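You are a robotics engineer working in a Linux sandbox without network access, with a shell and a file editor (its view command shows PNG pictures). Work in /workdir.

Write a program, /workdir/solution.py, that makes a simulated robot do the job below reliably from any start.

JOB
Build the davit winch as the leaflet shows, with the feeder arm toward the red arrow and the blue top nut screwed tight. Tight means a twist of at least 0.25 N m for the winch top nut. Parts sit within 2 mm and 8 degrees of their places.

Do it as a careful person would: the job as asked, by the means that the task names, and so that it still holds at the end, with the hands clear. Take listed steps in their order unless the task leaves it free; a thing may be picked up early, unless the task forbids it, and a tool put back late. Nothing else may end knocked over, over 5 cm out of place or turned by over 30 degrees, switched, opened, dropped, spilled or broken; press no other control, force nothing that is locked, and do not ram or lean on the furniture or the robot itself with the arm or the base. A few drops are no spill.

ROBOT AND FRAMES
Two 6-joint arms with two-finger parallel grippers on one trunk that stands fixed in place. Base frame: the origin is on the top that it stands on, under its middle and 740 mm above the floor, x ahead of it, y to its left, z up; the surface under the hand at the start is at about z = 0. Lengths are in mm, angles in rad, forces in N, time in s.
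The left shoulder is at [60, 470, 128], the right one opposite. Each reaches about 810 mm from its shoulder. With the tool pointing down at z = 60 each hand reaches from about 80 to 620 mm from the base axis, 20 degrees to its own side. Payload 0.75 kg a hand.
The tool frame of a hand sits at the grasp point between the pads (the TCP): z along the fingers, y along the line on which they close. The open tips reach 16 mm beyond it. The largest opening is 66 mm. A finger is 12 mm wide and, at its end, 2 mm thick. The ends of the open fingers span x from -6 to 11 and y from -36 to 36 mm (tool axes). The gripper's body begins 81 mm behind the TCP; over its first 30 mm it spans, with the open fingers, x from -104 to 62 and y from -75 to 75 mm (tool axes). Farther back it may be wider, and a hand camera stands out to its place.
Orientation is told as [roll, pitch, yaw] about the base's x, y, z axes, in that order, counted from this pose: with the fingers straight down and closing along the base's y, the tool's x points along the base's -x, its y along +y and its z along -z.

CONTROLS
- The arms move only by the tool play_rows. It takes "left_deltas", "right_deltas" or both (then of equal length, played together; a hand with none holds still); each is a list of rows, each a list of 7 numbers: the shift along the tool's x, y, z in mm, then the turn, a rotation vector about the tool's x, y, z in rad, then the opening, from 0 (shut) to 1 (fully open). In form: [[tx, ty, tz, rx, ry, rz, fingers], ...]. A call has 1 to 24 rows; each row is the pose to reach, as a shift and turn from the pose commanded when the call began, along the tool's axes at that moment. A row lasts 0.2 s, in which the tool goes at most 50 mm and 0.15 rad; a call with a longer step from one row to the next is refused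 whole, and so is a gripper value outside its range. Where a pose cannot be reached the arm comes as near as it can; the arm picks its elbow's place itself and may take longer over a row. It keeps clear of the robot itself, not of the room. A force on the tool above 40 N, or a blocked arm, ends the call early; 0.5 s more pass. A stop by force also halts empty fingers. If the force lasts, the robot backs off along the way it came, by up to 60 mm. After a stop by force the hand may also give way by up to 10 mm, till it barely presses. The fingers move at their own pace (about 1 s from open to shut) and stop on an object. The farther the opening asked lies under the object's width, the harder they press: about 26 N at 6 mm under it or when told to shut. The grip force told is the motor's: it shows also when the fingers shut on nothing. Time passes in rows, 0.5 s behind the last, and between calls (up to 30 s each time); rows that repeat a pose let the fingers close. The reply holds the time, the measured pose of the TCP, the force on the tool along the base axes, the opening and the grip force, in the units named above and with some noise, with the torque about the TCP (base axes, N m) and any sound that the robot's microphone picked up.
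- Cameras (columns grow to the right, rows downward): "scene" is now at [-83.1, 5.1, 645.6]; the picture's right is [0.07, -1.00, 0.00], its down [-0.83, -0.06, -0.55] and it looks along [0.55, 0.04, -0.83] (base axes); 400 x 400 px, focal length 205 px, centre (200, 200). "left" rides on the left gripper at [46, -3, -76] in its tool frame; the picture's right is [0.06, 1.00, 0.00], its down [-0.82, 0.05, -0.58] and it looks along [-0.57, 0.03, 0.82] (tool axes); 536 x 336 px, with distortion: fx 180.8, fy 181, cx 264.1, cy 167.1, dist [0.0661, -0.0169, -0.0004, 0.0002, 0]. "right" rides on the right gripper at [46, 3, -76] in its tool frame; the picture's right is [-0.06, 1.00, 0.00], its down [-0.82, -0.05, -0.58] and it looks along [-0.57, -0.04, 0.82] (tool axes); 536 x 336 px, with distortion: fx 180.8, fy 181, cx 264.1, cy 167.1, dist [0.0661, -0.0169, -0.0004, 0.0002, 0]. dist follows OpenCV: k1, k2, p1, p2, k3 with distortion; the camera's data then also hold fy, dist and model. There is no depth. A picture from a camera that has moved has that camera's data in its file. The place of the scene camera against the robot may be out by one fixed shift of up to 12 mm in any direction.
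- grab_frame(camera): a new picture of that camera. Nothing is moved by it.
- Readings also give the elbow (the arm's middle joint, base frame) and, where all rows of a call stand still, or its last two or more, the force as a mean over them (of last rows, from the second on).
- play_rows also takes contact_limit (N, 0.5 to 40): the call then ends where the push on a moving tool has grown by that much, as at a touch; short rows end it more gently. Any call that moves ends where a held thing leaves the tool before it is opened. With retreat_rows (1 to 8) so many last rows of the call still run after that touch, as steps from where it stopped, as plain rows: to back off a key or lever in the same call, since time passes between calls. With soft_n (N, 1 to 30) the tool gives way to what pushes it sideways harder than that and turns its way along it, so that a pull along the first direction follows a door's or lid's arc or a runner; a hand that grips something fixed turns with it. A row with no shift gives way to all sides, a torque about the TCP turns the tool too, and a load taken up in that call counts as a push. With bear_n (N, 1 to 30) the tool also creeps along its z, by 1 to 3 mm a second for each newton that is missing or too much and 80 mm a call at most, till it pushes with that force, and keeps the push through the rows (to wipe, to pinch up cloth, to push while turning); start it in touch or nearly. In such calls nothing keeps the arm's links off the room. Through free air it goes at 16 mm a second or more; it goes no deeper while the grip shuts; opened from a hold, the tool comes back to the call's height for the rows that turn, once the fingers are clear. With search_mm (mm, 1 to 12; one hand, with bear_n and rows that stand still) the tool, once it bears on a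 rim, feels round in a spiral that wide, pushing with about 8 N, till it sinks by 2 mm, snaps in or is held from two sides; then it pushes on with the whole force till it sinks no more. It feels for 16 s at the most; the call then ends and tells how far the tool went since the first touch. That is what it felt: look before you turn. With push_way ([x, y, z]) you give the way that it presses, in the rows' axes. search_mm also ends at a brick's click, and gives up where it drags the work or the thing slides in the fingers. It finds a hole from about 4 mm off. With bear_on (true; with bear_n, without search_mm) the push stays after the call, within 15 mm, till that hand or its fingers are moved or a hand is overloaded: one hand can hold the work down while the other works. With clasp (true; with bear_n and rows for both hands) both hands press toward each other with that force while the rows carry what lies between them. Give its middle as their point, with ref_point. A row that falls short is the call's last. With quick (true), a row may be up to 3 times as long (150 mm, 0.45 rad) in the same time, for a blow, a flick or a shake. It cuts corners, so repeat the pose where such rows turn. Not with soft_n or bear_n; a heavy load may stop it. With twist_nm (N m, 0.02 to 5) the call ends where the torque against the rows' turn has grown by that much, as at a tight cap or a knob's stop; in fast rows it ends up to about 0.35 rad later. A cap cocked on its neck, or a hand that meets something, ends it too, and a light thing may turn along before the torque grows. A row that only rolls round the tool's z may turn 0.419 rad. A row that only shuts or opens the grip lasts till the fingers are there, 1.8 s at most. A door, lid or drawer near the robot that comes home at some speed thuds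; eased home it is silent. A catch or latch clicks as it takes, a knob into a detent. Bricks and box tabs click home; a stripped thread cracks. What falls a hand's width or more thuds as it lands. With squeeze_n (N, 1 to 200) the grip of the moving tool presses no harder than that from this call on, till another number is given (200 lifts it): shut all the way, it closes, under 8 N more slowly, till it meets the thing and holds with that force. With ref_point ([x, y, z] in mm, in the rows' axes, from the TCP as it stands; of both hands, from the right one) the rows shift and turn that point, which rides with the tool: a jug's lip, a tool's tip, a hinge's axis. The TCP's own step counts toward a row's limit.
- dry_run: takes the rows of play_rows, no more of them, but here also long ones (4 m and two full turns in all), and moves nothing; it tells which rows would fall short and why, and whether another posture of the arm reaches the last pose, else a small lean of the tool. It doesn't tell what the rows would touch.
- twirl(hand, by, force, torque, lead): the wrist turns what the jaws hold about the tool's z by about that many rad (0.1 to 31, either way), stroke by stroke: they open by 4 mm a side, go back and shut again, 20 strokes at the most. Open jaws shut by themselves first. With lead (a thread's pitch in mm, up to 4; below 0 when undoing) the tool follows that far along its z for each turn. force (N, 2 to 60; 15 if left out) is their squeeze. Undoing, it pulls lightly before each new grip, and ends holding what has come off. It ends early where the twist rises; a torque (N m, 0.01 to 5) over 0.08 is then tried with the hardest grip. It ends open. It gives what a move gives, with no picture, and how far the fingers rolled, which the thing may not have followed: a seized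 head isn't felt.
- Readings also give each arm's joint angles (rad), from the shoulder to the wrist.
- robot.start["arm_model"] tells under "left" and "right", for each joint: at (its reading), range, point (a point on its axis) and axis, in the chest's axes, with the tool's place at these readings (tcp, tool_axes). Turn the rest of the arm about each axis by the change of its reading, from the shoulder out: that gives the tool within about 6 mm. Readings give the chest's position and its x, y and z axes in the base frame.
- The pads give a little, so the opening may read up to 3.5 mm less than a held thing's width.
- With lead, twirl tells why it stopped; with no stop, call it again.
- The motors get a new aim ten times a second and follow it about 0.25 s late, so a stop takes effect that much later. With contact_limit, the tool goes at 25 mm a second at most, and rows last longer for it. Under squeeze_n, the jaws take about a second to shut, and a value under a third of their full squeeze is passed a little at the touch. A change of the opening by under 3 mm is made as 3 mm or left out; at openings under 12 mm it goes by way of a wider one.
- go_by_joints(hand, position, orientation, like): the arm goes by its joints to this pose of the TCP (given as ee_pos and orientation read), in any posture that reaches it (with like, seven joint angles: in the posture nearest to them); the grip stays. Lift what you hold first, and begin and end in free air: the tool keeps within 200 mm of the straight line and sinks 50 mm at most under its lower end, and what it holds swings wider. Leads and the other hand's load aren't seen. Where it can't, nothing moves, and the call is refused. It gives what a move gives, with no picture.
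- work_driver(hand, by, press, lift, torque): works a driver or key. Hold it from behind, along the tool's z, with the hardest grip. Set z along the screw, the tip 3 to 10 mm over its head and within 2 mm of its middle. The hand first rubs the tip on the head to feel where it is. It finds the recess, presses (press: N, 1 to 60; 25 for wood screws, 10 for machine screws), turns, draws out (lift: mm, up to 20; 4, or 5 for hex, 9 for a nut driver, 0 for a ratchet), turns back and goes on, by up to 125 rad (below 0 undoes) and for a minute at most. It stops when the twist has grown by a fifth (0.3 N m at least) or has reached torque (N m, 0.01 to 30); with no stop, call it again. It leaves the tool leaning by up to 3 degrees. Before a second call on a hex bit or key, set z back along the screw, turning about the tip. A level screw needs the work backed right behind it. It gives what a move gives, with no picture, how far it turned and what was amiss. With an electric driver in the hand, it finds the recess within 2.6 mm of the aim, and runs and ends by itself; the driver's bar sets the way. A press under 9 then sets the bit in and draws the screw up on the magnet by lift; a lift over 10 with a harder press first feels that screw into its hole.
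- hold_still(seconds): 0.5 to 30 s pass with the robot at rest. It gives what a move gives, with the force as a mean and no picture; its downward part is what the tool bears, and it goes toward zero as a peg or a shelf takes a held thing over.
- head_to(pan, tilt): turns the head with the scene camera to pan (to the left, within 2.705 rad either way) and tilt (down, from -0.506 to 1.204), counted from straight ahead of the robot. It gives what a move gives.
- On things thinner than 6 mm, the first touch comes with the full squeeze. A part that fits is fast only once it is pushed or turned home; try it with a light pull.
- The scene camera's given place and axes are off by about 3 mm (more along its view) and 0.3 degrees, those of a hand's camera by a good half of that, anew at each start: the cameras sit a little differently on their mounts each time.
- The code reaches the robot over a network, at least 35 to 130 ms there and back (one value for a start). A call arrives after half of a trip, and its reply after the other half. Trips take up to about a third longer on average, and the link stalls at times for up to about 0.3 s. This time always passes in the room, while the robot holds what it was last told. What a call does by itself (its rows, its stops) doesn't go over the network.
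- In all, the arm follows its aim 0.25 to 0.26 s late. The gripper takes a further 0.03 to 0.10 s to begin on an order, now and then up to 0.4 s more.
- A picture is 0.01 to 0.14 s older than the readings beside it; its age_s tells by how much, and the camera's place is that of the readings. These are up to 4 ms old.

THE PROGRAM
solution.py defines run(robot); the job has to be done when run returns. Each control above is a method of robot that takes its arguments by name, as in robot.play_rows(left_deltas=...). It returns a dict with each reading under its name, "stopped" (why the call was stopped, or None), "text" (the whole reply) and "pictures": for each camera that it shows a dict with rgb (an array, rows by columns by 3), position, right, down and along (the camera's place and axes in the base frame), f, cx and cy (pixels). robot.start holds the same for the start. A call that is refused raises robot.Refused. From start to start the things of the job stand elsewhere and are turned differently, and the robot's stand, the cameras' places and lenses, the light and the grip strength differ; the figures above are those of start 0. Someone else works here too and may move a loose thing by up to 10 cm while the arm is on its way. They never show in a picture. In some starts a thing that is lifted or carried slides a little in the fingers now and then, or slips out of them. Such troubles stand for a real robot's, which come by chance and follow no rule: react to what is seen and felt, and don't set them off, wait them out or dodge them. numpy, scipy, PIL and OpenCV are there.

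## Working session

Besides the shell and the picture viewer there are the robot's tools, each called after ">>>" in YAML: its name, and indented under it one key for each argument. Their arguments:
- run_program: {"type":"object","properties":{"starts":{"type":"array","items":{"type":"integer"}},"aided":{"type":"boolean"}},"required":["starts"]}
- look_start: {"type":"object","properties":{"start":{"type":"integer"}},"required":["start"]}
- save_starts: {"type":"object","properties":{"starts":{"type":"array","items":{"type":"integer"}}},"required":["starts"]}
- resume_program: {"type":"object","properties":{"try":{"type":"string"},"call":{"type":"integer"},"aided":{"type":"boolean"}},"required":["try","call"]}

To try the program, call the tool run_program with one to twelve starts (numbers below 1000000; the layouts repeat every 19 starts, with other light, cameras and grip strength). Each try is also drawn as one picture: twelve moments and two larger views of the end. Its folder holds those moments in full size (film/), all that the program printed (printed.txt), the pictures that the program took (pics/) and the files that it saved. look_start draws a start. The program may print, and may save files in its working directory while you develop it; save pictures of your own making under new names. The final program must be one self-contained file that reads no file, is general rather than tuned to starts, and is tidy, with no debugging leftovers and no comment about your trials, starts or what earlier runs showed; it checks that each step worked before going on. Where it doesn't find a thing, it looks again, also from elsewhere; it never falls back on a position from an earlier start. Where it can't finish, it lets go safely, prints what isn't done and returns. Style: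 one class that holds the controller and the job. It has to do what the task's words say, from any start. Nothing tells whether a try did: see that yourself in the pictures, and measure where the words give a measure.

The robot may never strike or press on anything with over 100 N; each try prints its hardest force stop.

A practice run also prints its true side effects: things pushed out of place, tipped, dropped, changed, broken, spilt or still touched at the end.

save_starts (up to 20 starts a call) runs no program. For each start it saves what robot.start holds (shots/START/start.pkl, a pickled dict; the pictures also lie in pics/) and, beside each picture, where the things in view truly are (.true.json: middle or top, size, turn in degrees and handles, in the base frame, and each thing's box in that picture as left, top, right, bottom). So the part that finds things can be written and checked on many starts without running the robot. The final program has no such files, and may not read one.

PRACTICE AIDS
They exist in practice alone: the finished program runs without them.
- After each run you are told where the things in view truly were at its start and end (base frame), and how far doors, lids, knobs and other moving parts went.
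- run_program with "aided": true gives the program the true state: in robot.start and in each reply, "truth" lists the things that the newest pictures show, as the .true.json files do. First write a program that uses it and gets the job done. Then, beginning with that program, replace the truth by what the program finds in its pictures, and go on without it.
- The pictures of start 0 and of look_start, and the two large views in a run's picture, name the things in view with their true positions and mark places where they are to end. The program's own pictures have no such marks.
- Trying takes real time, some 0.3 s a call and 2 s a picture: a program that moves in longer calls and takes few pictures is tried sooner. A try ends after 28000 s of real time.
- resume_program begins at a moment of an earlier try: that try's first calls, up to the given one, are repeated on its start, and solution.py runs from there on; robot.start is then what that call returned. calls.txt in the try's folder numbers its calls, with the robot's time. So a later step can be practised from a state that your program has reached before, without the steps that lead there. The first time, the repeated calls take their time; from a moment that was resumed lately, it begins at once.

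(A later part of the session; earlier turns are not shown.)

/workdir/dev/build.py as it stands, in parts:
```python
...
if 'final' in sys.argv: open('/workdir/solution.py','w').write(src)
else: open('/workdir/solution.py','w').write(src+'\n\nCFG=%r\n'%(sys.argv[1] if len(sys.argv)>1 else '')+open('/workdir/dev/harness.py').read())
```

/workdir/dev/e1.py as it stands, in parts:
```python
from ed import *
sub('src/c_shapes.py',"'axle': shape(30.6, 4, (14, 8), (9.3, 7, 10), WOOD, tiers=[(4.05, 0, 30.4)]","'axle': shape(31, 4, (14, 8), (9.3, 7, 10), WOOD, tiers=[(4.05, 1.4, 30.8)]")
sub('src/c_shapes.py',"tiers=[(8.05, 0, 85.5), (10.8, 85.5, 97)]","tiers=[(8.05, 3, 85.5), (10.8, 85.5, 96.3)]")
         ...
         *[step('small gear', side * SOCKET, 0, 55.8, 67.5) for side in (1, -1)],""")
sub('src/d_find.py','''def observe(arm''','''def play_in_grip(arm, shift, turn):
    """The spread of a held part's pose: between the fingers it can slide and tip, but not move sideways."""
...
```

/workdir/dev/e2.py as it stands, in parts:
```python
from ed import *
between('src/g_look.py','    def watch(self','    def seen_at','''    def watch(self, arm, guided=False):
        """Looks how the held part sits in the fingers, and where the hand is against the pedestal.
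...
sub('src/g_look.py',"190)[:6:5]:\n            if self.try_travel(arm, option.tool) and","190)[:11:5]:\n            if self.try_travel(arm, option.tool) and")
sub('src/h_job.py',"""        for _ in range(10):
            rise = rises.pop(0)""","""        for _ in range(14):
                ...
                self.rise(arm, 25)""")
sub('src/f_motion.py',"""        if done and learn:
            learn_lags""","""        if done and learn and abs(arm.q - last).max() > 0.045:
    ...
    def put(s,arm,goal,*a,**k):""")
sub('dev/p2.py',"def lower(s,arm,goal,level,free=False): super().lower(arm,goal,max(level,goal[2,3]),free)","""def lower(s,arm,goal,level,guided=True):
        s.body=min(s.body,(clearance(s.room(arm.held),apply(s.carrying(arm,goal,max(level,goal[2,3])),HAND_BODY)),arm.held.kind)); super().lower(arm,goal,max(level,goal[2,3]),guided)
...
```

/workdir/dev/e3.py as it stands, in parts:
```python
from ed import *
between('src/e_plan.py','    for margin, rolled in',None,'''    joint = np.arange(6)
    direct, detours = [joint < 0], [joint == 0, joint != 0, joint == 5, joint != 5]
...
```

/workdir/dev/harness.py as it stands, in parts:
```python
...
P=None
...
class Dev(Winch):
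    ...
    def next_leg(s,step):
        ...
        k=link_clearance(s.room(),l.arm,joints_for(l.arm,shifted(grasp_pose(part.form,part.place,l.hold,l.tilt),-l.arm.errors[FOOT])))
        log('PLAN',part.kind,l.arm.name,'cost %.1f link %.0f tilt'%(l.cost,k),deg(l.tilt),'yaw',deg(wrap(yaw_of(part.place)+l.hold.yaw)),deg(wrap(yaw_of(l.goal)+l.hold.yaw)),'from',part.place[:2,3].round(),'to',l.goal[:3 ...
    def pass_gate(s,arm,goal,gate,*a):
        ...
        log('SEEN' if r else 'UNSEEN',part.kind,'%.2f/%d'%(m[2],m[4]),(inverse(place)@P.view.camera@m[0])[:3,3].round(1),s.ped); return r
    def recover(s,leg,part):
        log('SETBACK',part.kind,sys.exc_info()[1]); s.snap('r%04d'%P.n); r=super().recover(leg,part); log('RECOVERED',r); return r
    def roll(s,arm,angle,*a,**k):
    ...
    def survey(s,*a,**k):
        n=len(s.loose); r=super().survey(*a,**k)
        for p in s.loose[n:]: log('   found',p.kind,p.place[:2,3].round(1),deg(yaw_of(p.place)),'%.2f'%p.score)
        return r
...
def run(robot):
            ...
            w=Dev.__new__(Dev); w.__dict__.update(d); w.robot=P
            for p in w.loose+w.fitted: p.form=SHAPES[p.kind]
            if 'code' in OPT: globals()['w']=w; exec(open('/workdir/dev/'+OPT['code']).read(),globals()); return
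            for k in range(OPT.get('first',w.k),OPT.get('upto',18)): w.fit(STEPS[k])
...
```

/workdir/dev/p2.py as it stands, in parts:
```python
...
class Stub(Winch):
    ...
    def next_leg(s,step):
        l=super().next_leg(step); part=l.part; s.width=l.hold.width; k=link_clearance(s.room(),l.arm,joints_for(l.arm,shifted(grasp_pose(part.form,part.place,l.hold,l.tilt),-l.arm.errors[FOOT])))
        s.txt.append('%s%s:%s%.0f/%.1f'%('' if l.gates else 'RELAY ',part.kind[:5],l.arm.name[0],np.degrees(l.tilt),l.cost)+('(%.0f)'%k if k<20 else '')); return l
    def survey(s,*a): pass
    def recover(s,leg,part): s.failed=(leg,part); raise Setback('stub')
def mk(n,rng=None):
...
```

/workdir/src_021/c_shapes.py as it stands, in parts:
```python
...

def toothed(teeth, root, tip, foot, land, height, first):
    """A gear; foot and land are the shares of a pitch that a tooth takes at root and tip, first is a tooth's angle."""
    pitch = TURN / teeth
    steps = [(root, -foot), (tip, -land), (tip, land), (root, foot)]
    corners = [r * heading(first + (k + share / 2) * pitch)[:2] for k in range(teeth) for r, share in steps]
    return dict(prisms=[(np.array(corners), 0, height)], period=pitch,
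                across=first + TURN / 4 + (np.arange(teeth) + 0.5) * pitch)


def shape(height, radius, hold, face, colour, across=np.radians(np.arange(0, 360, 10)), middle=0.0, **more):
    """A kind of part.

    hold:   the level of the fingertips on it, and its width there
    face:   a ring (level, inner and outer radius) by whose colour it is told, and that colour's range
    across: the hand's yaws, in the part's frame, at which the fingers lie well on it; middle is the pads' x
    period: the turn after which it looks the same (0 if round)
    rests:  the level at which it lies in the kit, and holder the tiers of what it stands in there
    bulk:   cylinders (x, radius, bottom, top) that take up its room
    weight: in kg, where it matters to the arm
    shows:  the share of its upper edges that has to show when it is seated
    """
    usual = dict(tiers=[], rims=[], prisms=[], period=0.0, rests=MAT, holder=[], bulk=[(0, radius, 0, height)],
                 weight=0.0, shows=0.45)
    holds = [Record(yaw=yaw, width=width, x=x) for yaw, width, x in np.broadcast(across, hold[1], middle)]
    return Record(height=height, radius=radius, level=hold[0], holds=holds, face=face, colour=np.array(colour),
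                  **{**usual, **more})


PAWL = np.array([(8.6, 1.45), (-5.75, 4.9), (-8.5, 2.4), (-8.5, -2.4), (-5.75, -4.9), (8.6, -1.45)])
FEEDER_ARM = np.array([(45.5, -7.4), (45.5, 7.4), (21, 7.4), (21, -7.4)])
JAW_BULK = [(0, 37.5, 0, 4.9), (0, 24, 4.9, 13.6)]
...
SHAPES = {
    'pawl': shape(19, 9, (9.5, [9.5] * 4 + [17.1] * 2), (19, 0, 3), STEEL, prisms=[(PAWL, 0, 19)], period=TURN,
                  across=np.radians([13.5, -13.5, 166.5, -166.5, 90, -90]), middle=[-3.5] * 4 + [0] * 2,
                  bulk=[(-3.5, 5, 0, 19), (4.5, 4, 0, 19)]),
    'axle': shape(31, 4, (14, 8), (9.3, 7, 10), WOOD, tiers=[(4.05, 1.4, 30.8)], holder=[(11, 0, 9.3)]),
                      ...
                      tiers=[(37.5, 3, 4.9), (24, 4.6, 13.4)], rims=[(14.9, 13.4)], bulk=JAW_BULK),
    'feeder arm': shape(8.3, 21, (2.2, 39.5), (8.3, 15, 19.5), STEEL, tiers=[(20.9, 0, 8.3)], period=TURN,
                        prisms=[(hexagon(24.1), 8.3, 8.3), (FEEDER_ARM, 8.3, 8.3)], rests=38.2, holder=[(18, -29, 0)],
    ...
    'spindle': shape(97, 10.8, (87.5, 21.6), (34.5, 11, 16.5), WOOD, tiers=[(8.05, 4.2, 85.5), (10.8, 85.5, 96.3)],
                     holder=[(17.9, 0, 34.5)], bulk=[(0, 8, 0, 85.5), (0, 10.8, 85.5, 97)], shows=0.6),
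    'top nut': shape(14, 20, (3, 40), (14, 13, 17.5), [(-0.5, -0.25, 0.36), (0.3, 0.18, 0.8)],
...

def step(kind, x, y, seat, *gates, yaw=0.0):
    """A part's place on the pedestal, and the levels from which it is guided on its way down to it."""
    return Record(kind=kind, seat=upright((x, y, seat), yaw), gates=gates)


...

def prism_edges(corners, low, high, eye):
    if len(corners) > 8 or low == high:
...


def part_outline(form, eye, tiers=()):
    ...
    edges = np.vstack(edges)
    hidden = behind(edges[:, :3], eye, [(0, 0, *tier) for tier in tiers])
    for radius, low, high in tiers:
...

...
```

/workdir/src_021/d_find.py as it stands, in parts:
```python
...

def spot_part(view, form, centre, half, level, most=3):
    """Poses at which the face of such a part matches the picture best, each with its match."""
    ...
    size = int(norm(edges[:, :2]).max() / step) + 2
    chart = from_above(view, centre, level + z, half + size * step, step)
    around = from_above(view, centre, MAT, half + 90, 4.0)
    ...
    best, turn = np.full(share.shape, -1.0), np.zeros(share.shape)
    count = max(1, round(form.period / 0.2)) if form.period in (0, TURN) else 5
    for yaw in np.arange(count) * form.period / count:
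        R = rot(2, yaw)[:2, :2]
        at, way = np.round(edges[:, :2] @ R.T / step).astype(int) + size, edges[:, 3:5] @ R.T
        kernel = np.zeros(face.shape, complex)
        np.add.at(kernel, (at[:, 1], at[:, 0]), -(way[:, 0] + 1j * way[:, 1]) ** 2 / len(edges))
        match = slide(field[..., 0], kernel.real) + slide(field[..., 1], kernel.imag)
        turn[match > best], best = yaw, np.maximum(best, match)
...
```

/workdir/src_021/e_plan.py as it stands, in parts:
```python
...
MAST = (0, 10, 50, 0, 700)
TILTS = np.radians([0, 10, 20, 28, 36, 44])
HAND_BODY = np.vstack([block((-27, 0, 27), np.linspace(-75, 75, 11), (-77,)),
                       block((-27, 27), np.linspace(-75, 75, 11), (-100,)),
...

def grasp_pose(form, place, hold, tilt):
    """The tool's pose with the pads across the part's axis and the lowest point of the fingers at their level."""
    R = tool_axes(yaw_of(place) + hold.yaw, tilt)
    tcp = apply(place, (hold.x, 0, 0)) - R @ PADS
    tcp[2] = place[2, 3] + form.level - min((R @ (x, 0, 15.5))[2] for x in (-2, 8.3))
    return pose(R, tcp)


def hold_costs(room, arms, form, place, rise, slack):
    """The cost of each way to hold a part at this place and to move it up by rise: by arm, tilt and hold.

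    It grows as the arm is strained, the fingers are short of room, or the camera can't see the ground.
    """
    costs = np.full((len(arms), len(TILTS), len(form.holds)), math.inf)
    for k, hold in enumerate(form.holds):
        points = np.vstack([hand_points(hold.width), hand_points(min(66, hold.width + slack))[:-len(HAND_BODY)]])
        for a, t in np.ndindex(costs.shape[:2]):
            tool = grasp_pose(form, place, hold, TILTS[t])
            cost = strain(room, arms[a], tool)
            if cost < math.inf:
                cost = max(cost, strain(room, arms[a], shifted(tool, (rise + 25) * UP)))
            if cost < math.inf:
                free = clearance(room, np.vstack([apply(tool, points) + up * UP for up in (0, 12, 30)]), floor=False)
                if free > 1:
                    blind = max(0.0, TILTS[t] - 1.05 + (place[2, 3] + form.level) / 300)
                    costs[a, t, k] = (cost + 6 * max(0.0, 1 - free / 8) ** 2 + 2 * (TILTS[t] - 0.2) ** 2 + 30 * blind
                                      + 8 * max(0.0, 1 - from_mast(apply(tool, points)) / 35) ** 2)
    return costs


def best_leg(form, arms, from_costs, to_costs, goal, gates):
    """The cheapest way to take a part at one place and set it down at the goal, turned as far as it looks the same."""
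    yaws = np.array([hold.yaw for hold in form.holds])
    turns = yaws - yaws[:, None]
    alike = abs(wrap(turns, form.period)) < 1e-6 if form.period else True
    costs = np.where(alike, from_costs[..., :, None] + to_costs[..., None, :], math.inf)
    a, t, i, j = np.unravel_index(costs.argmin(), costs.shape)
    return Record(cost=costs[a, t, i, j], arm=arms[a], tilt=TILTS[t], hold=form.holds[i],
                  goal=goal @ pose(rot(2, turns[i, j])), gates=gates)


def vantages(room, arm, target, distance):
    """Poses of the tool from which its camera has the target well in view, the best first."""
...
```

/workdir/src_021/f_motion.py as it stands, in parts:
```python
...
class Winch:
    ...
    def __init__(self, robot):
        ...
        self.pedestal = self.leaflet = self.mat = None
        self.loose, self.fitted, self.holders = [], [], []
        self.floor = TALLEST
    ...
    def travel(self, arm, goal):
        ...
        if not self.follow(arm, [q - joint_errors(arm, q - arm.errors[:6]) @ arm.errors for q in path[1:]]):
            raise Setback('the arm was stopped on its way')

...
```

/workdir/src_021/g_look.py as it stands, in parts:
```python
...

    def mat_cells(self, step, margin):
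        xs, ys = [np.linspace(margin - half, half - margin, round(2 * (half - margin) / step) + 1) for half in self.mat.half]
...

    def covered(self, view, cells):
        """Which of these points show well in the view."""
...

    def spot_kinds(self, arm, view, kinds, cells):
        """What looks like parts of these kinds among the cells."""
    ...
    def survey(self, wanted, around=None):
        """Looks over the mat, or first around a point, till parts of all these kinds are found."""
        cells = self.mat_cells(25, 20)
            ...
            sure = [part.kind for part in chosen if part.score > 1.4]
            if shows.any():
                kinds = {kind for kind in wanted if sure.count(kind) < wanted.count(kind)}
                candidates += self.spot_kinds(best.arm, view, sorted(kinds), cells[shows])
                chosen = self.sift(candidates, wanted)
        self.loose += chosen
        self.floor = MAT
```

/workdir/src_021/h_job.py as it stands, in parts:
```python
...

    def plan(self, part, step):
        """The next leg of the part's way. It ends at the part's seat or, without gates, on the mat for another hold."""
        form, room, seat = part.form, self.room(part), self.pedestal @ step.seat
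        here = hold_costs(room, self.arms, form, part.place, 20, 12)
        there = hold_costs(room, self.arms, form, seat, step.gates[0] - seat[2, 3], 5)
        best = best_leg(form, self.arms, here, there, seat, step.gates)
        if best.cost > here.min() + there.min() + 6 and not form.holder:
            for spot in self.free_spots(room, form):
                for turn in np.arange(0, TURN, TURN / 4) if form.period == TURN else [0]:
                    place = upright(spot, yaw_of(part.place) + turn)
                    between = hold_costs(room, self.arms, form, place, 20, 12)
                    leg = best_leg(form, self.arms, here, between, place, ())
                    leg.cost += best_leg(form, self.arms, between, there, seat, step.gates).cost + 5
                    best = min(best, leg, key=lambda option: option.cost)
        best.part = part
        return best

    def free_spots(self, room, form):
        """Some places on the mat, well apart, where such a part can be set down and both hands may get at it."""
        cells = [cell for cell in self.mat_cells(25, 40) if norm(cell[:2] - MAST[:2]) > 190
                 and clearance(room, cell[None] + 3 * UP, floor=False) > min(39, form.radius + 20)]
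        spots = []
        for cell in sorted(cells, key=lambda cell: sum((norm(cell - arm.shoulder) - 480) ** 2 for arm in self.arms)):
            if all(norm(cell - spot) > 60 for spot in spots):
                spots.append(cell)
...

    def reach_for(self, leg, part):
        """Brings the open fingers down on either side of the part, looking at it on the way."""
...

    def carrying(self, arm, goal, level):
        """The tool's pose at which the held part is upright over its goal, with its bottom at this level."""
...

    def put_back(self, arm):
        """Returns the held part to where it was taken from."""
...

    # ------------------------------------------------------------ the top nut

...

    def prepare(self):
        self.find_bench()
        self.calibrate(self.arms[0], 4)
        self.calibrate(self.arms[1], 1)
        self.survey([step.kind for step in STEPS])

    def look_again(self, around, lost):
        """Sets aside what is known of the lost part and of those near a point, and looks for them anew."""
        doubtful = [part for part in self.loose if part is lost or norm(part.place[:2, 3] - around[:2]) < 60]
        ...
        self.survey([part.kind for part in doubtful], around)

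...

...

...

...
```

```bash
cd /workdir/dev; python3 - <<'E'
from ed import *
C='src/c_shapes.py'
between(C,'def toothed(','PAWL = np.array','''def toothed(teeth, root, tip, foot, land, height, first):
    """A gear; foot and land are the shares of a pitch that a tooth takes at root and tip, first is a tooth's angle."""
    pitch = TURN / teeth
    steps = [(root, -foot), (tip, -land), (tip, land), (root, foot)]
    corners = [r * heading(first + (k + share / 2) * pitch)[:2] for k in range(teeth) for r, share in steps]
    return dict(prisms=[(np.array(corners), 0, height)], period=pitch, yaws=5,
                across=first + TURN / 4 + (np.arange(teeth) + 0.5) * pitch)


def shape(height, radius, hold, face, colour, across=np.radians(np.arange(0, 360, 10)), middle=0.0, **more):
    """A kind of part.

    hold:   the level of the fingertips on it, and its width there
    face:   a ring (level, inner and outer radius) by whose colour it is told, and that colour's range
    across: the hand's yaws, in the part's frame, at which the fingers lie well on it; middle is the pads' x
    tilts:  how far the hand may lean when it takes it
    period: the turn after which it looks the same (0 if round); it is sought at so many yaws within that
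    rests:  the level at which it lies in the kit, and holder the tiers of what it stands in there
    bulk:   cylinders (x, radius, bottom, top) that take up its room
    weight: in kg, where it matters to the arm
    shows:  the share of its upper edges that has to show when it is seated
    """
    usual = dict(tiers=[], rims=[], prisms=[], tilts=np.radians([0, 10, 20, 28, 36, 44]), period=0.0, yaws=1, rests=MAT,
                 holder=[], bulk=[(0, radius, 0, height)], weight=0.0, shows=0.45, standing=None)
    holds = [Record(yaw=yaw, width=width, x=x) for yaw, width, x in np.broadcast(across, hold[1], middle)]
    return Record(height=height, radius=radius, level=hold[0], holds=holds, face=face, colour=np.array(colour),
                  **{**usual, **more})


''')
sub(C,'''prisms=[(PAWL, 0, 19)], period=TURN,
                  across=np.radians([13.5, -13.5, 166.5, -166.5, 90, -90]), middle=[-3.5] * 4 + [0] * 2,
                  bulk''','''prisms=[(PAWL, 0, 19)], period=TURN,
                  yaws=31, across=np.radians([13.5, -13.5, 166.5, -166.5, 90, -90]), middle=[-3.5] * 4 + [0] * 2,
                  bulk''')
sub(C,'tiers=[(20.9, 0, 8.3)], period=TURN,','tiers=[(20.9, 0, 8.3)], period=TURN, yaws=31,')
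sub(C,'''                     holder=[(17.9, 0, 34.5)], bulk=[(0, 8, 0, 85.5), (0, 10.8, 85.5, 97)], shows=0.6),''',
'''                     rims=[(7.85, 97.1)], holder=[(17.9, 0, 34.5)], bulk=[(0, 8, 0, 85.5), (0, 10.8, 85.5, 97)],
                     shows=0.58),''')
sub(C,'''

def step(kind''','''

def fallen(kind, axis, level, widths, middle, slope=0.0, roll=0.0, **more):
    """A tall part that lies on its side, with its axis at this height and its foot toward x.

    It is held along its length to be stood up, on the end that is ahead of the hand; a third and a fourth width
    are for holding it by its ends.
    """
    standing, half = SHAPES[kind], SHAPES[kind].height / 2
    lies = pose(rot(1, slope - TURN / 4) @ rot(2, roll), axis * UP) @ pose(p=-half * UP)
    bulk = [(x, min(widths) / 2 + 2, 0, axis + 6) for x in np.linspace(5 - half, half - 5, round(half / 6))]
    form = shape(2 * axis, min(widths) / 2, (level, widths), (axis + 2, 0, 2.5), STEEL,
                 np.radians([0, 180, 90, -90])[:len(widths)], middle, standing=standing, lies=lies, bulk=bulk,
                 tilts=np.radians([10, 28, 36, 44, 50]), **more)
    for hold, turn in zip(form.holds, (np.eye(4), pose(rot(0, math.pi), 2 * half * UP))):
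        hold.stands = lies @ turn
    return form


FALLEN = {'pawl': fallen('pawl', 3.42, 0.2, [17.3, 17.3, 19, 19], 0, roll=-1.807, period=TURN, yaws=31),
          'axle': fallen('axle', 4.05, 0.2, [8, 8], [-5.5, 5.5], period=TURN / 2, yaws=20),
          'spindle': fallen('spindle', 9.55, 4.3, [21.6], -45, slope=0.034, period=TURN, yaws=110)}


def step(kind''')
between(C,'def prism_edges(','    hidden = behind(edges[:, :3], eye, [(0, 0, *tier)','''def end_edges(edges, eye, way):
    """What shows of an edge round a thing's top (way 1) or bottom (way -1)."""
    return edges if way * (eye[2] - edges[0, 2]) > 0 else facing(edges, eye)


def prism_edges(corners, low, high, eye):
    if len(corners) > 8 or low == high:
        return loop(corners, high, 3.5, 0.25)
    edges = [end_edges(loop(corners, z, 1.2, 0.2), eye, way) for z, way in ((high, 1), (low, -1))]
    sides = np.roll(corners, -1, 0) - corners
    shows = sides[:, 1] * (eye[0] - corners[:, 0]) - sides[:, 0] * (eye[1] - corners[:, 1]) > 0
    for corner in corners[shows != np.roll(shows, 1)]:
        edges.append(segment([*corner, low], [*corner, high], 12, 0.07))
    return np.vstack(edges)


def part_outline(form, eye, tiers=()):
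    """The edges of a part that show from the eye; further tiers are those of its holder."""
    if form.standing:
        edges = part_outline(form.standing, apply(inverse(form.lies), eye))
        return np.c_[apply(form.lies, edges[:, :3]), edges[:, 3:] @ form.lies[:3, :3].T]
    tiers = list(form.tiers) + list(tiers)
    edges = [rim(radius, z) for radius, z in form.rims] + [prism_edges(*prism, eye) for prism in form.prisms]
    for radius, low, high in tiers:
        edges += [end_edges(rim(radius, high), eye, 1), end_edges(rim(radius, low), eye, -1),
                  flanks(radius, low, high, eye, count=int(np.clip((high - low) / 1.8, 1, 18)))]
    edges = np.vstack(edges)
''')
D='src/d_find.py'
between(D,'def spot_part(','    chart = from_above(view, centre, level + z','''def flat_outline(form, eye):
    """Points and directions of the edges by which a part is told, as they fall on the level of its face."""
    z = form.face[0]
    if not form.standing:
        edges = part_outline(form, 1e4 * UP, form.holder)
        edges = edges[(abs(edges[:, 2] - z) < 0.3) & (edges[:, 5] == 0)]
        return edges[:, :2], edges[:, 3:5]
    edges = part_outline(form, eye)
    a, b = [(eye + (points - eye) * (z - eye[2]) / (points[:, 2:] - eye[2]))[:, :2]
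            for points in (edges[:, :3], edges[:, :3] + 0.1 * edges[:, 3:])]
    return a, (b - a) / (norm(b - a)[:, None] + 1e-9)


def spot_part(view, form, centre, half, level, most=3):
    """Poses at which the face of such a part matches the picture best, each with its match."""
    step = 0.8 if max(form.radius, form.yaws / 4) < 18 else 1.25
    z, inner, outer = form.face
    yaws = np.arange(form.yaws) * form.period / form.yaws
    outlines = [flat_outline(form, (view.camera[:3, 3] - (*centre, level)) @ rot(2, yaw)) for yaw in yaws]
    size = int(max(norm(points).max() for points, _ in outlines) / step) + 2
''')
sub(D,'''    count = max(1, round(form.period / 0.2)) if form.period in (0, TURN) else 5
    for yaw in np.arange(count) * form.period / count:
        R = rot(2, yaw)[:2, :2]
        at, way = np.round(edges[:, :2] @ R.T / step).astype(int) + size, edges[:, 3:5] @ R.T
        kernel = np.zeros(face.shape, complex)
        np.add.at(kernel, (at[:, 1], at[:, 0]), -(way[:, 0] + 1j * way[:, 1]) ** 2 / len(edges))
''','''    for yaw, (points, ways) in zip(yaws, outlines):
        R = rot(2, yaw)[:2, :2]
        at, way = np.round(points @ R.T / step).astype(int) + size, ways @ R.T
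        kernel = np.zeros(face.shape, complex)
        np.add.at(kernel, (at[:, 1], at[:, 0]), -(way[:, 0] + 1j * way[:, 1]) ** 2 / len(points))
''')
E
python3 build.py "draw=0"; cat > /tmp/t.py <<'E'
import sys; sys.path.insert(0,'/workdir/dev')
from off import *
f=FALLEN['pawl']; print(apply(f.lies,np.c_[PAWL,0*PAWL[:,0]]), apply(f.holds[1].stands,np.c_[PAWL,0*PAWL[:,0]]))
f2=FALLEN['spindle']; print(apply(f2.lies,[(0,0,4.2),(0,0,85.5),(0,0,93.5)]))
ims=[]
for n in (34,39,41,43):
    w,a,v=loadv('021_start38',n); t=time.time()
    for c,h in (((128,-178),20),((170,-180),120)):
      out=[]
      for hit in spot_part(v,f,np.array(c,float),h,MAT,4):
        part=Record(kind='pawl',form=f,place=hit.place,holder=[]); fit=w.fit_part(a,v,part,hit.place,2.5)
        print(n,h,hit.place[:2,3].round(),round(np.degrees(yaw_of(hit.place))),'%.2f'%hit.match,fit and ('%.2f'%fit.support,fit.count,fit.place[:2,3].round(1),round(np.degrees(yaw_of(fit.place)))))
        if fit: out.append(fit)
      if out:
        M=out[0].pose; ims.append(zoom(v,[(M,lambda e:part_outline(f,e))],c=project(v,M[:3,3]),h=45 if n==34 else 22))
    print(time.time()-t)
sheet(ims,4)
E
python3 /tmp/t.py
```

```text
[[ 9.5  -8.7   2.82]
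 [ 9.5   4.44  9.53]
 [ 9.5   7.7   7.74]
 [ 9.5   8.83  3.08]
 [ 9.5   6.74  0.  ]
 [ 9.5  -8.02 -0.  ]] [[-9.5  -8.02 -0.  ]
 [-9.5   6.74  0.  ]
 [-9.5   8.83  3.08]
 [-9.5   7.7   7.74]
 [-9.5   4.44  9.53]
 [-9.5  -8.7   2.82]]
[[ 44.27   0.     8.04]
 [-36.98   0.    10.81]
 [-44.97   0.    11.08]]
34 20 [ 114. -180.] 23 0.70 ('0.75', 58, array([ 114.1, -179.3]), 21)
34 20 [ 123. -160.] 139 0.32 ('0.47', 26, array([ 123.1, -159.3]), 144)
34 20 [ 114. -172.] -12 0.30 None
34 20 [ 115. -188.] -93 0.29 None
34 120 [ 115. -182.] -81 0.55 None
34 120 [ 131. -135.] 70 0.39 None
34 120 [ 121. -178.] 23 0.39 None
34 120 [ 123. -132.] -35 0.37 ('0.77', 10, array([ 122.8, -132.1]), -35)
1.3602440357208252
39 20 [ 114. -180.] 23 0.70 ('0.95', 73, array([ 113.4, -180.3]), 23)
39 20 [ 111. -173.] 174 0.26 None
39 20 [ 116. -188.] -163 0.22 None
39 20 [ 121. -178.] -81 0.19 None
39 120 [ 114. -181.] -70 0.67 ('0.71', 56, array([ 114.7, -181. ]), -76)
39 120 [ 250. -215.] -58 0.44 ('0.74', 14, array([ 250. , -214.5]), -61)
39 120 [ 206. -169.] 35 0.41 ('0.57', 45, array([ 205.1, -168.6]), 39)
39 120 [ 214. -165.] 139 0.41 ('0.65', 53, array([ 213.1, -164.9]), 146)
1.0021038055419922
41 20 [ 112. -181.] 23 0.77 ('0.91', 72, array([ 111.8, -181.2]), 21)
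41 20 [ 119. -179.] 105 0.29 None
41 20 [ 114. -172.] 81 0.22 None
41 20 [ 114. -188.] -174 0.20 ('0.47', 37, array([ 113.4, -186.6]), -174)
41 120 [ 114. -181.] 105 0.69 ('0.84', 66, array([ 112.3, -181.1]), 109)
41 120 [ 204. -171.] -58 0.47 ('0.64', 49, array([ 203.7, -171.3]), -53)
41 120 [ 211. -258.] 128 0.40 None
41 120 [ 213. -170.] 105 0.40 ('0.79', 54, array([ 213.1, -169.6]), 110)
0.9841322898864746
43 120 [ 211. -259.] 46 0.57 ('0.68', 42, array([ 209.4, -257.8]), 44)
43 120 [ 250. -210.] 70 0.41 ('1.00', 12, array([ 250.7, -211.6]), 68)
43 120 [ 203. -172.] -163 0.41 ('0.49', 37, array([ 202.4, -172. ]), -166)
43 120 [ 254. -218.] 35 0.40 ('0.91', 10, array([ 253.4, -215.2]), 34)
0.8697826862335205
```

View /tmp/m1.png

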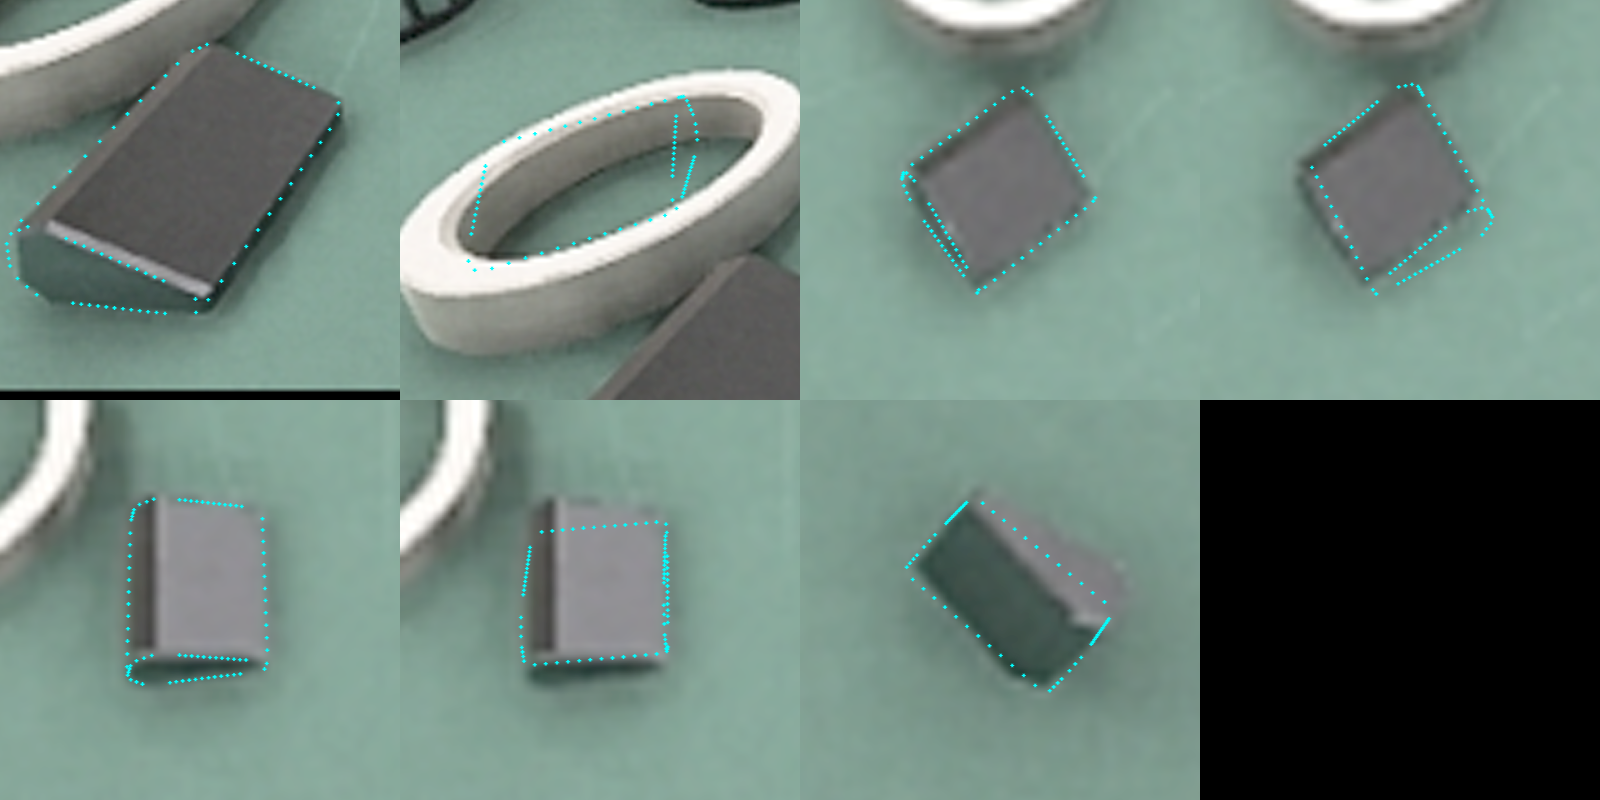

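```bash
cd /workdir/dev; python3 - <<'E'
from ed import *
E_='src/e_plan.py'; G='src/g_look.py'; H='src/h_job.py'; F='src/f_motion.py'
sub(E_,'TILTS = np.radians([0, 10, 20, 28, 36, 44])\n','')
between(E_,'def grasp_pose(','def vantages(','''def grasp_pose(form, place, hold, tilt):
    """The tool's pose with the pads across the part's axis and the lowest point of the fingers at their level."""
    R = tool_axes(hold.yaw, tilt)
    tcp = (hold.x, 0, 0) - R @ PADS
    tcp[2] = form.level - min((R @ (x, 0, 15.5))[2] for x in (-2, 8.3))
    return place @ pose(R, tcp)


def hold_cost(room, arm, tool, points, rise):
    """The cost of having the hand here and moving it up by rise.

    It grows as the arm is strained, the fingers are short of room, or the camera can't see the ground.
    """
    cost = strain(room, arm, tool)
    if cost < math.inf:
        cost = max(cost, strain(room, arm, shifted(tool, (rise + 25) * UP)))
    points = apply(tool, points)
    if cost == math.inf or apply(tool, HAND_BODY)[:, 2].min() < MAT + 8:
        return math.inf
    free = clearance(room, np.vstack([points + up * UP for up in (0, 12, 30)]), floor=False)
    if free < 1:
        return math.inf
    tilt = -math.asin(tool[2, 0])
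    return (cost + 6 * max(0.0, 1 - free / 8) ** 2 + 8 * max(0.0, 1 - from_mast(points) / 35) ** 2
            + 2 * (tilt - 0.2) ** 2 + 30 * max(0.0, tilt - 1.05 + points[:, 2].min() / 300))


def hold_costs(room, arms, form, place, rise, slack, holds=None):
    """The cost of each way to hold a part at this place, by arm, tilt and hold; the fingers are to open by slack."""
    costs = []
    for hold in holds or form.holds:
        points = np.vstack([hand_points(hold.width), hand_points(min(66, hold.width + slack))[:-len(HAND_BODY)]])
        costs.append([[hold_cost(room, arm, grasp_pose(form, place, hold, tilt), points, rise) for tilt in form.tilts]
                      for arm in arms])
    return np.moveaxis(costs, 0, -1)


def setting_down(form, costs, goal, gates):
    """The ways to end a leg at the goal, with the part turned as far as it looks the same.

    Their costs go by arm, tilt, hold and ending, their goals by hold and ending.
    """
    yaws = np.array([hold.yaw for hold in form.holds])
    turns = yaws - yaws[:, None]
    alike = abs(wrap(turns, form.period)) < 1e-6 if form.period else np.full(turns.shape, True)
    return Record(costs=np.where(alike, costs[..., None, :], math.inf), gates=gates, rights=False,
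                  goals=[[goal @ pose(rot(2, turn)) for turn in row] for row in turns])


def standing_up(room, arms, form, places, gates):
    """The ways to end a leg with a fallen part upright at one of these places, turned as it suits the hand."""
    goals = [place @ pose(rot(2, turn)) for place in places for turn in np.arange(0, TURN, TURN / 18)]
    costs = np.full((len(arms), len(form.tilts), len(form.holds), len(goals)), math.inf)
    for i, hold in enumerate(form.holds[:2]):
        for j, goal in enumerate(goals):
            rise = max([goal[2, 3], *gates]) - goal[2, 3]
            costs[..., i, j] = hold_costs(room, arms, form, goal @ inverse(hold.stands), rise, 8, [hold])[..., 0]
    return Record(costs=costs, gates=gates, rights=True, goals=[goals] * len(form.holds))


def best_leg(form, arms, from_costs, endings):
    """The cheapest way to take a part at one place and to end in one of the given ways."""
    costs = from_costs[..., None] + endings.costs
    a, t, i, j = np.unravel_index(costs.argmin(), costs.shape)
    return Record(cost=costs[a, t, i, j], form=form, arm=arms[a], tilt=form.tilts[t], hold=form.holds[i],
                  goal=endings.goals[i][j], gates=endings.gates, rights=endings.rights)


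''')
between(H,'    def plan(self','    def free_spots(','''    def plan(self, part, step):
        """The next leg of the part's way. It ends at the part's seat or, without gates, on the mat for another hold."""
        form, room, seat = part.form, self.room(part), self.pedestal @ step.seat
        here = hold_costs(room, self.arms, form, part.place, 20, 12)
        if not form.standing:
            there = hold_costs(room, self.arms, form, seat, step.gates[0] - seat[2, 3], 5)
            endings = setting_down(form, there, seat, step.gates)
        elif form.standing.holder:
            endings = standing_up(room, self.arms, form, [seat], step.gates)
        else:
            endings = standing_up(room, self.arms, form, map(upright, self.free_spots(room, form)[:4]), ())
        best = best_leg(form, self.arms, here, endings)
        if best.cost > here.min() + endings.costs.min() + 6 and not form.holder:
            for spot in self.free_spots(room, form):
                for turn in np.arange(0, TURN, TURN / 4) if form.period > 1 else [0]:
                    place = upright(spot, yaw_of(part.place) + turn)
                    between = hold_costs(room, self.arms, form, place, 20, 12)
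                    leg = best_leg(form, self.arms, here, setting_down(form, between, place, ()))
                    leg.cost += best_leg(form, self.arms, between, endings).cost + 5
                    best = min(best, leg, key=lambda option: option.cost)
        best.part = part
        return best

''')
between(H,'    def reach_for(','    def carrying(','''    def grasp(self, leg, rise):
        return shifted(grasp_pose(leg.form, leg.part.place, leg.hold, leg.tilt), rise * UP)

    def approach(self, leg):
        """Takes the hand over the part and finds it again. False if it lies so differently that a new plan is needed."""
        arm, part, before = leg.arm, leg.part, leg.part.place
        self.use(arm)
        arm.opening = min(66.0, leg.hold.width + 14)
        self.travel(arm, self.grasp(leg, leg.form.height - leg.form.level + 40))
        view = self.look(arm)
        self.sight_pedestal(arm, view)
        if not self.spot_again(arm, view, part, 20):
            raise Setback('it is not where it was')
        change = to_vector(inverse(before) @ part.place)
        return norm(change[:3]) < 10 and abs(change[5]) < 0.35

    def reach_for(self, leg):
        """Brings the open fingers down on either side of the part, looking at it on the way."""
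        arm, part = leg.arm, leg.part
        rises, short = [leg.form.height - leg.form.level + 8, 4, 0], 0
        for count in range(14):
            rise = rises.pop(0)
            moved = self.nudge(arm, self.grasp(leg, rise), PADS)
            self.follow_part(arm, part)
            off = apply(self.tool(arm), PADS) - apply(self.grasp(leg, 0), PADS)
            x, y, z = off @ rot(2, yaw_of(part.place) + leg.hold.yaw)
            short = short + 1 if z > rise + 3.5 else 0
            if not moved or short > 2:
                raise Setback('the fingers are blocked')
            if not rises:
                amiss = max(abs(x) / 1.8, abs(y) / 3, -z / 2.2) > 0.9 + 0.06 * count
                rises = [10, 4, 0] if amiss else [-0.3] if z > 1.3 else []
                if not rises:
                    return
        raise Setback('the fingers do not get to it')

    def pick(self, leg):
        arm, part = leg.arm, leg.part
        self.reach_for(leg)
        # The closing fingers centre the part between them and turn it till it lies flush.
        tool = self.tool(arm)
        across = math.atan2(-tool[0, 1], tool[1, 1])
        arm.grip = inverse(tool) @ upright(part.place[:3, 3], across - leg.hold.yaw)
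        arm.grip[1, 3] = (inverse(self.grasp(leg, 0)) @ part.place)[1, 3]
        arm.taken, arm.illusion = arm.grip, np.eye(4)
        self.set_gap(arm, 0)
        if abs(arm.gap - leg.hold.width + 1.5) > 3.5:
            raise Setback('the fingers missed it')
        arm.held = part
        self.holders += holder_of(part)
        sunk, part.holder = sunk_depth(part.holder), []
        self.straight(arm, shifted(self.tool(arm), (3 * sunk + 15) * UP))
        self.watch(arm, anew=True)
        if leg.rights:
            self.regard_as(arm, leg.form.standing, leg.hold.stands)

    def regard_as(self, arm, form, frame):
        """From now on the held part counts as of this form, whose frame lies so in the former one's."""
        arm.held.form, arm.grip, arm.taken = form, arm.grip @ frame, arm.taken @ frame
        arm.illusion = inverse(frame) @ arm.illusion @ frame

''')
between(H,'    def put_back(','    # ------------------------------------------------------------ the top nut','''    def put_back(self, leg):
        """Returns the held part to where it was taken from."""
        arm, part, holder = leg.arm, leg.part, leg.form.holder
        if self.astray(arm, self.pedestal) < 10 and self.level(arm) < POST_TOP + 15:
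            self.rise(arm, POST_TOP + 25 - self.level(arm))
        if part.form is not leg.form:
            self.regard_as(arm, leg.form, inverse(leg.hold.stands))
        self.put(arm, part.place, [part.place[2, 3] + sunk_depth(holder)] if holder else [])
        part.holder = holder
        self.holders = [row for row in self.holders if row not in holder_of(part)]

''')
between(H,'    def prepare(','    def leave(','''    def prepare(self):
        self.find_bench()
        self.calibrate(self.arms[0], 4)
        self.calibrate(self.arms[1], 1)
        self.survey([step.kind for step in STEPS], may_lie=False)

    def look_again(self, around, lost):
        """Sets aside what is known of the lost part and of those near a point, and looks for them anew."""
        doubtful = [part for part in self.loose if part is lost or norm(part.place[:2, 3] - around[:2]) < 60]
        self.loose = [part for part in self.loose if not any(part is one for one in doubtful)]
        self.holders = [row for row in self.holders if all(norm(row[:2] - part.place[:2, 3]) > 5 for part in doubtful)]
        self.survey([part.kind for part in doubtful], around)

    def let_go(self, arm):
        if arm.opening == 0:
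            self.set_gap(arm, arm.gap + 10)
        arm.held = None
        self.rise(arm, 30)

    def recover(self, leg):
        """Gets the hand free after a setback and finds out where the part is. True if it has come to its seat."""
        arm, part = leg.arm, leg.part
        if self.holds(arm):
            try:
                self.put_back(leg)
                return False
            except Setback:
                if self.holds(arm):
                    raise
        around = (apply(self.tool(arm), PADS) if arm.held else part.place[:3, 3]) * (1, 1, 0)
        if not arm.held:
            self.letdowns.append(Record(form=part.form, place=part.place))
        self.let_go(arm)
        if leg.gates and norm((around - leg.goal[:3, 3])[:2]) < 25 and self.is_seated(arm, part, leg.goal):
            return True
        self.look_again(around, part)
        return False

    def lying_about(self, kind):
        return [part for part in self.loose if part.kind == kind]

    def next_leg(self, step):
        """The best move for any loose part of the step's kind. Where there is none, such a part is sought anew."""
        for _ in range(3):
            legs = [self.plan(part, step) for part in self.lying_about(step.kind)]
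            if any(leg.cost < math.inf for leg in legs):
                return min(legs, key=lambda leg: leg.cost)
            if legs:
                self.letdowns.append(Record(form=legs[0].form, place=legs[0].part.place))
                self.look_again(legs[0].part.place[:3, 3] * (1, 1, 0), legs[0].part)
            else:
                self.survey([step.kind])
        raise Setback('no hold is found' if legs else 'it is not found')

    def fit(self, step):
        """Brings one part to its seat, beginning anew after a setback."""
        for _ in range(12):
            leg = self.next_leg(step)
            try:
                if not self.approach(leg):
                    continue
                self.pick(leg)
                self.put(leg.arm, leg.goal, leg.gates)
                done = bool(leg.gates) and self.confirm(leg)
            except Setback as setback:
                print(f'{step.kind}: {setback}')
                done = self.recover(leg)
            if done:
                leg.part.place = leg.goal
                self.loose = [part for part in self.loose if part is not leg.part]
                self.fitted.append(leg.part)
                return
        raise Setback('it could not be fitted')

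    def confirm(self, leg):
        """Whether the part, which was felt to go in, shows at its seat or at least lies nowhere else."""
        kind = leg.part.kind
        if self.is_seated(leg.arm, leg.part, leg.goal):
            return True
        count = len(self.lying_about(kind))
        self.look_again(leg.goal[:3, 3] * (1, 1, 0), leg.part)
        if len(self.lying_about(kind)) == count:
            return False
        print(f'{kind}: it went in and lies nowhere else, but the pictures do not confirm that it is seated')
        return True

''')
sub(F,'self.loose, self.fitted, self.holders = [], [], []','self.loose, self.fitted, self.holders, self.letdowns = [], [], [], []')
sub(F,"raise Setback('the arm was stopped on its way')","raise Setback(f'a move was cut short ({self.reply[\"stopped\"]})')")
between(G,'    def mat_cells(','    def covered(','''    def off_plate(self, points):
        x, y, _ = apply(inverse(self.pedestal), points).T
        return (abs(x) > 90) | (abs(y) > 85)

    def mat_cells(self, step, margin):
        xs, ys = [np.linspace(margin - half, half - margin, round(2 * (half - margin) / step) + 1) for half in self.mat.half]
        cells = apply(self.mat.place, block(xs, ys, (0,)))
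        return cells[self.off_plate(cells)]

''')
between(G,'    def spot_kinds(','        """Looks over the mat','''    def spot_form(self, arm, view, kind, form, cells):
        """What looks like a part of this form among the cells. It counts for less where such a find was a letdown."""
        centre = (cells.min(0) + cells.max(0))[:2] / 2
        hits = spot_part(view, form, centre, norm(cells[:, :2] - centre).max() + 25, form.rests, 4)
        if form.standing:
            hits = [near for hit in hits for near in spot_part(view, form, hit.place[:2, 3], 8, form.rests, 1)]
        found = []
        for hit in hits:
            part = Record(kind=kind, form=form, place=hit.place, holder=form.holder, eye=view.camera[:3, 3])
            near = norm(cells[:, :2] - hit.place[:2, 3]).min() < 35 and self.off_plate(hit.place[:3, 3])
            fit = self.fit_part(arm, view, part, hit.place, 2.5) if near else None
            if fit and hit.match + fit.support > (1.15 if form.standing else 1.0):
                part.place = upright([*fit.place[:2, 3], form.rests], yaw_of(fit.place))
                part.score = hit.match + fit.support - 0.25 * sum(
                    one.form is form and norm((one.place - part.place)[:2, 3]) < 12 for one in self.letdowns)
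                found.append(part)
        return found

    def sift(self, candidates, wanted):
        """The best candidates that lie neither in nor behind other things, where a part is easily mistaken."""
        chosen = []
        for part in sorted(candidates, key=lambda part: -part.score - 0.012 * min(part.form.radius, 25)):
            room_for = sum(other.kind == part.kind for other in chosen) < wanted.count(part.kind)
            taken = np.array([*self.room().cylinders, *[row for other in chosen for row in bulk_of(other)]])
            apart = (norm(taken[:, :2] - part.place[:2, 3]) > taken[:, 2] + 0.7 * part.form.radius).all()
            if room_for and apart and not behind(apply(part.place, [part.form.face[0] * UP]), part.eye, taken[1:], -3)[0]:
                chosen.append(part)
        return chosen

    def survey(self, wanted, around=None, may_lie=True):
''')
sub(G,'''            if shows.any():
                kinds = {kind for kind in wanted if sure.count(kind) < wanted.count(kind)}
                candidates += self.spot_kinds(best.arm, view, sorted(kinds), cells[shows])
                chosen = self.sift(candidates, wanted)
''','''            for forms in (SHAPES, FALLEN) if may_lie else (SHAPES,):
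                for kind, form in forms.items():
                    if shows.any() and sure.count(kind) < wanted.count(kind):
                        candidates += self.spot_form(best.arm, view, kind, form, cells[shows])
            chosen = self.sift(candidates, wanted)
''')
# harness
HA='dev/harness.py'
sub(HA,'''    def recover(s,leg,part):
        log('SETBACK',part.kind,sys.exc_info()[1]); s.snap('r%04d'%P.n); r=super().recover(leg,part); log('RECOVERED',r); return r''','''    def recover(s,leg):
        log('SETBACK',leg.part.kind,sys.exc_info()[1]); s.leg=leg; s.snap('r%04d'%P.n); r=super().recover(leg); log('RECOVERED',r); return r
    def approach(s,leg):
        r=super().approach(leg)
        if not r: log('RETRY plan')
        return r''')
sub(HA,"log('   found',p.kind,","log('   found','FALLEN' if p.form.standing else '',p.kind,")
sub(HA,"log('PLAN',part.kind,","log('PLAN',part.kind+(' FALLEN rights=%s'%l.rights if part.form.standing else ''),")
sub(HA,"            for p in w.loose+w.fitted: p.form=SHAPES[p.kind]\n","            for p in w.loose+w.fitted: p.form=(FALLEN if getattr(p.form,'standing',None) else SHAPES)[p.kind]\n            w.letdowns=[]\n")
sub('dev/off.py',"    for p in w.loose+w.fitted: p.form=SHAPES[p.kind]\n","    for p in w.loose+w.fitted: p.form=(FALLEN if getattr(p.form,'standing',None) else SHAPES)[p.kind]\n    w.letdowns=[]\n")
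sub('dev/p2.py',"def recover(s,leg,part): s.failed=(leg,part)","def recover(s,leg): s.failed=(leg,leg.part)")
sub('dev/p2.py',"def survey(s,*a): pass","def survey(s,*a,**k): pass")
sub('dev/p2.py',"('' if l.gates else 'RELAY ',","(('UP ' if l.rights else '')+('' if l.gates else 'RELAY '),")
E
python3 build.py "draw=0"; (python3 p2.py 0 > /tmp/a.txt &  python3 p2.py 1 > /tmp/b.txt; wait); cat /tmp/a.txt /tmp/b.txt
```

```text
0 (np.float64(6.27302374814991), 'axle') [195. 258.] link 7 dist 86 slow 0.5 t 60 pawl:r36/5.0 RELAY pawl:r10/9.6 pawl:r36/4.6 axle:l20/0.9 axle:r20/0.9 large:l28/0.8 large:r28/0.7 small:l36/7.2(11) small:r20/3.8 thrus:l20/0.7 beari:l20/1.9 space:r28/4.3 beari:r28/3.2 drum:l10/0.0 black:l28/1.0 grey :l28/2.2(15) feede:l10/3.9 spind:l20/3.5 top n:l36/8.7(7) stroke left 4.4
1 (np.float64(7.1195244621409595), 'axle') [150. 258.] link 1 dist 91 slow 0.5 t 68 pawl:r36/5.0 RELAY pawl:r10/9.6 pawl:r36/4.6 axle:l28/1.2 axle:r20/0.9 large:l36/2.4(17) large:r28/0.7 RELAY small:r10/10.2 small:l36/5.2 small:r20/3.8 thrus:r28/1.2 beari:l20/1.9 space:r28/4.3 beari:r28/3.2 drum:l10/0.0 black:l28/1.5(19) grey :l36/4.9(12) feede:l20/4.1 spind:l20/3.5 RELAY top n:l44/16.5(1) top n:l28/0.4 stroke left 4.4
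```

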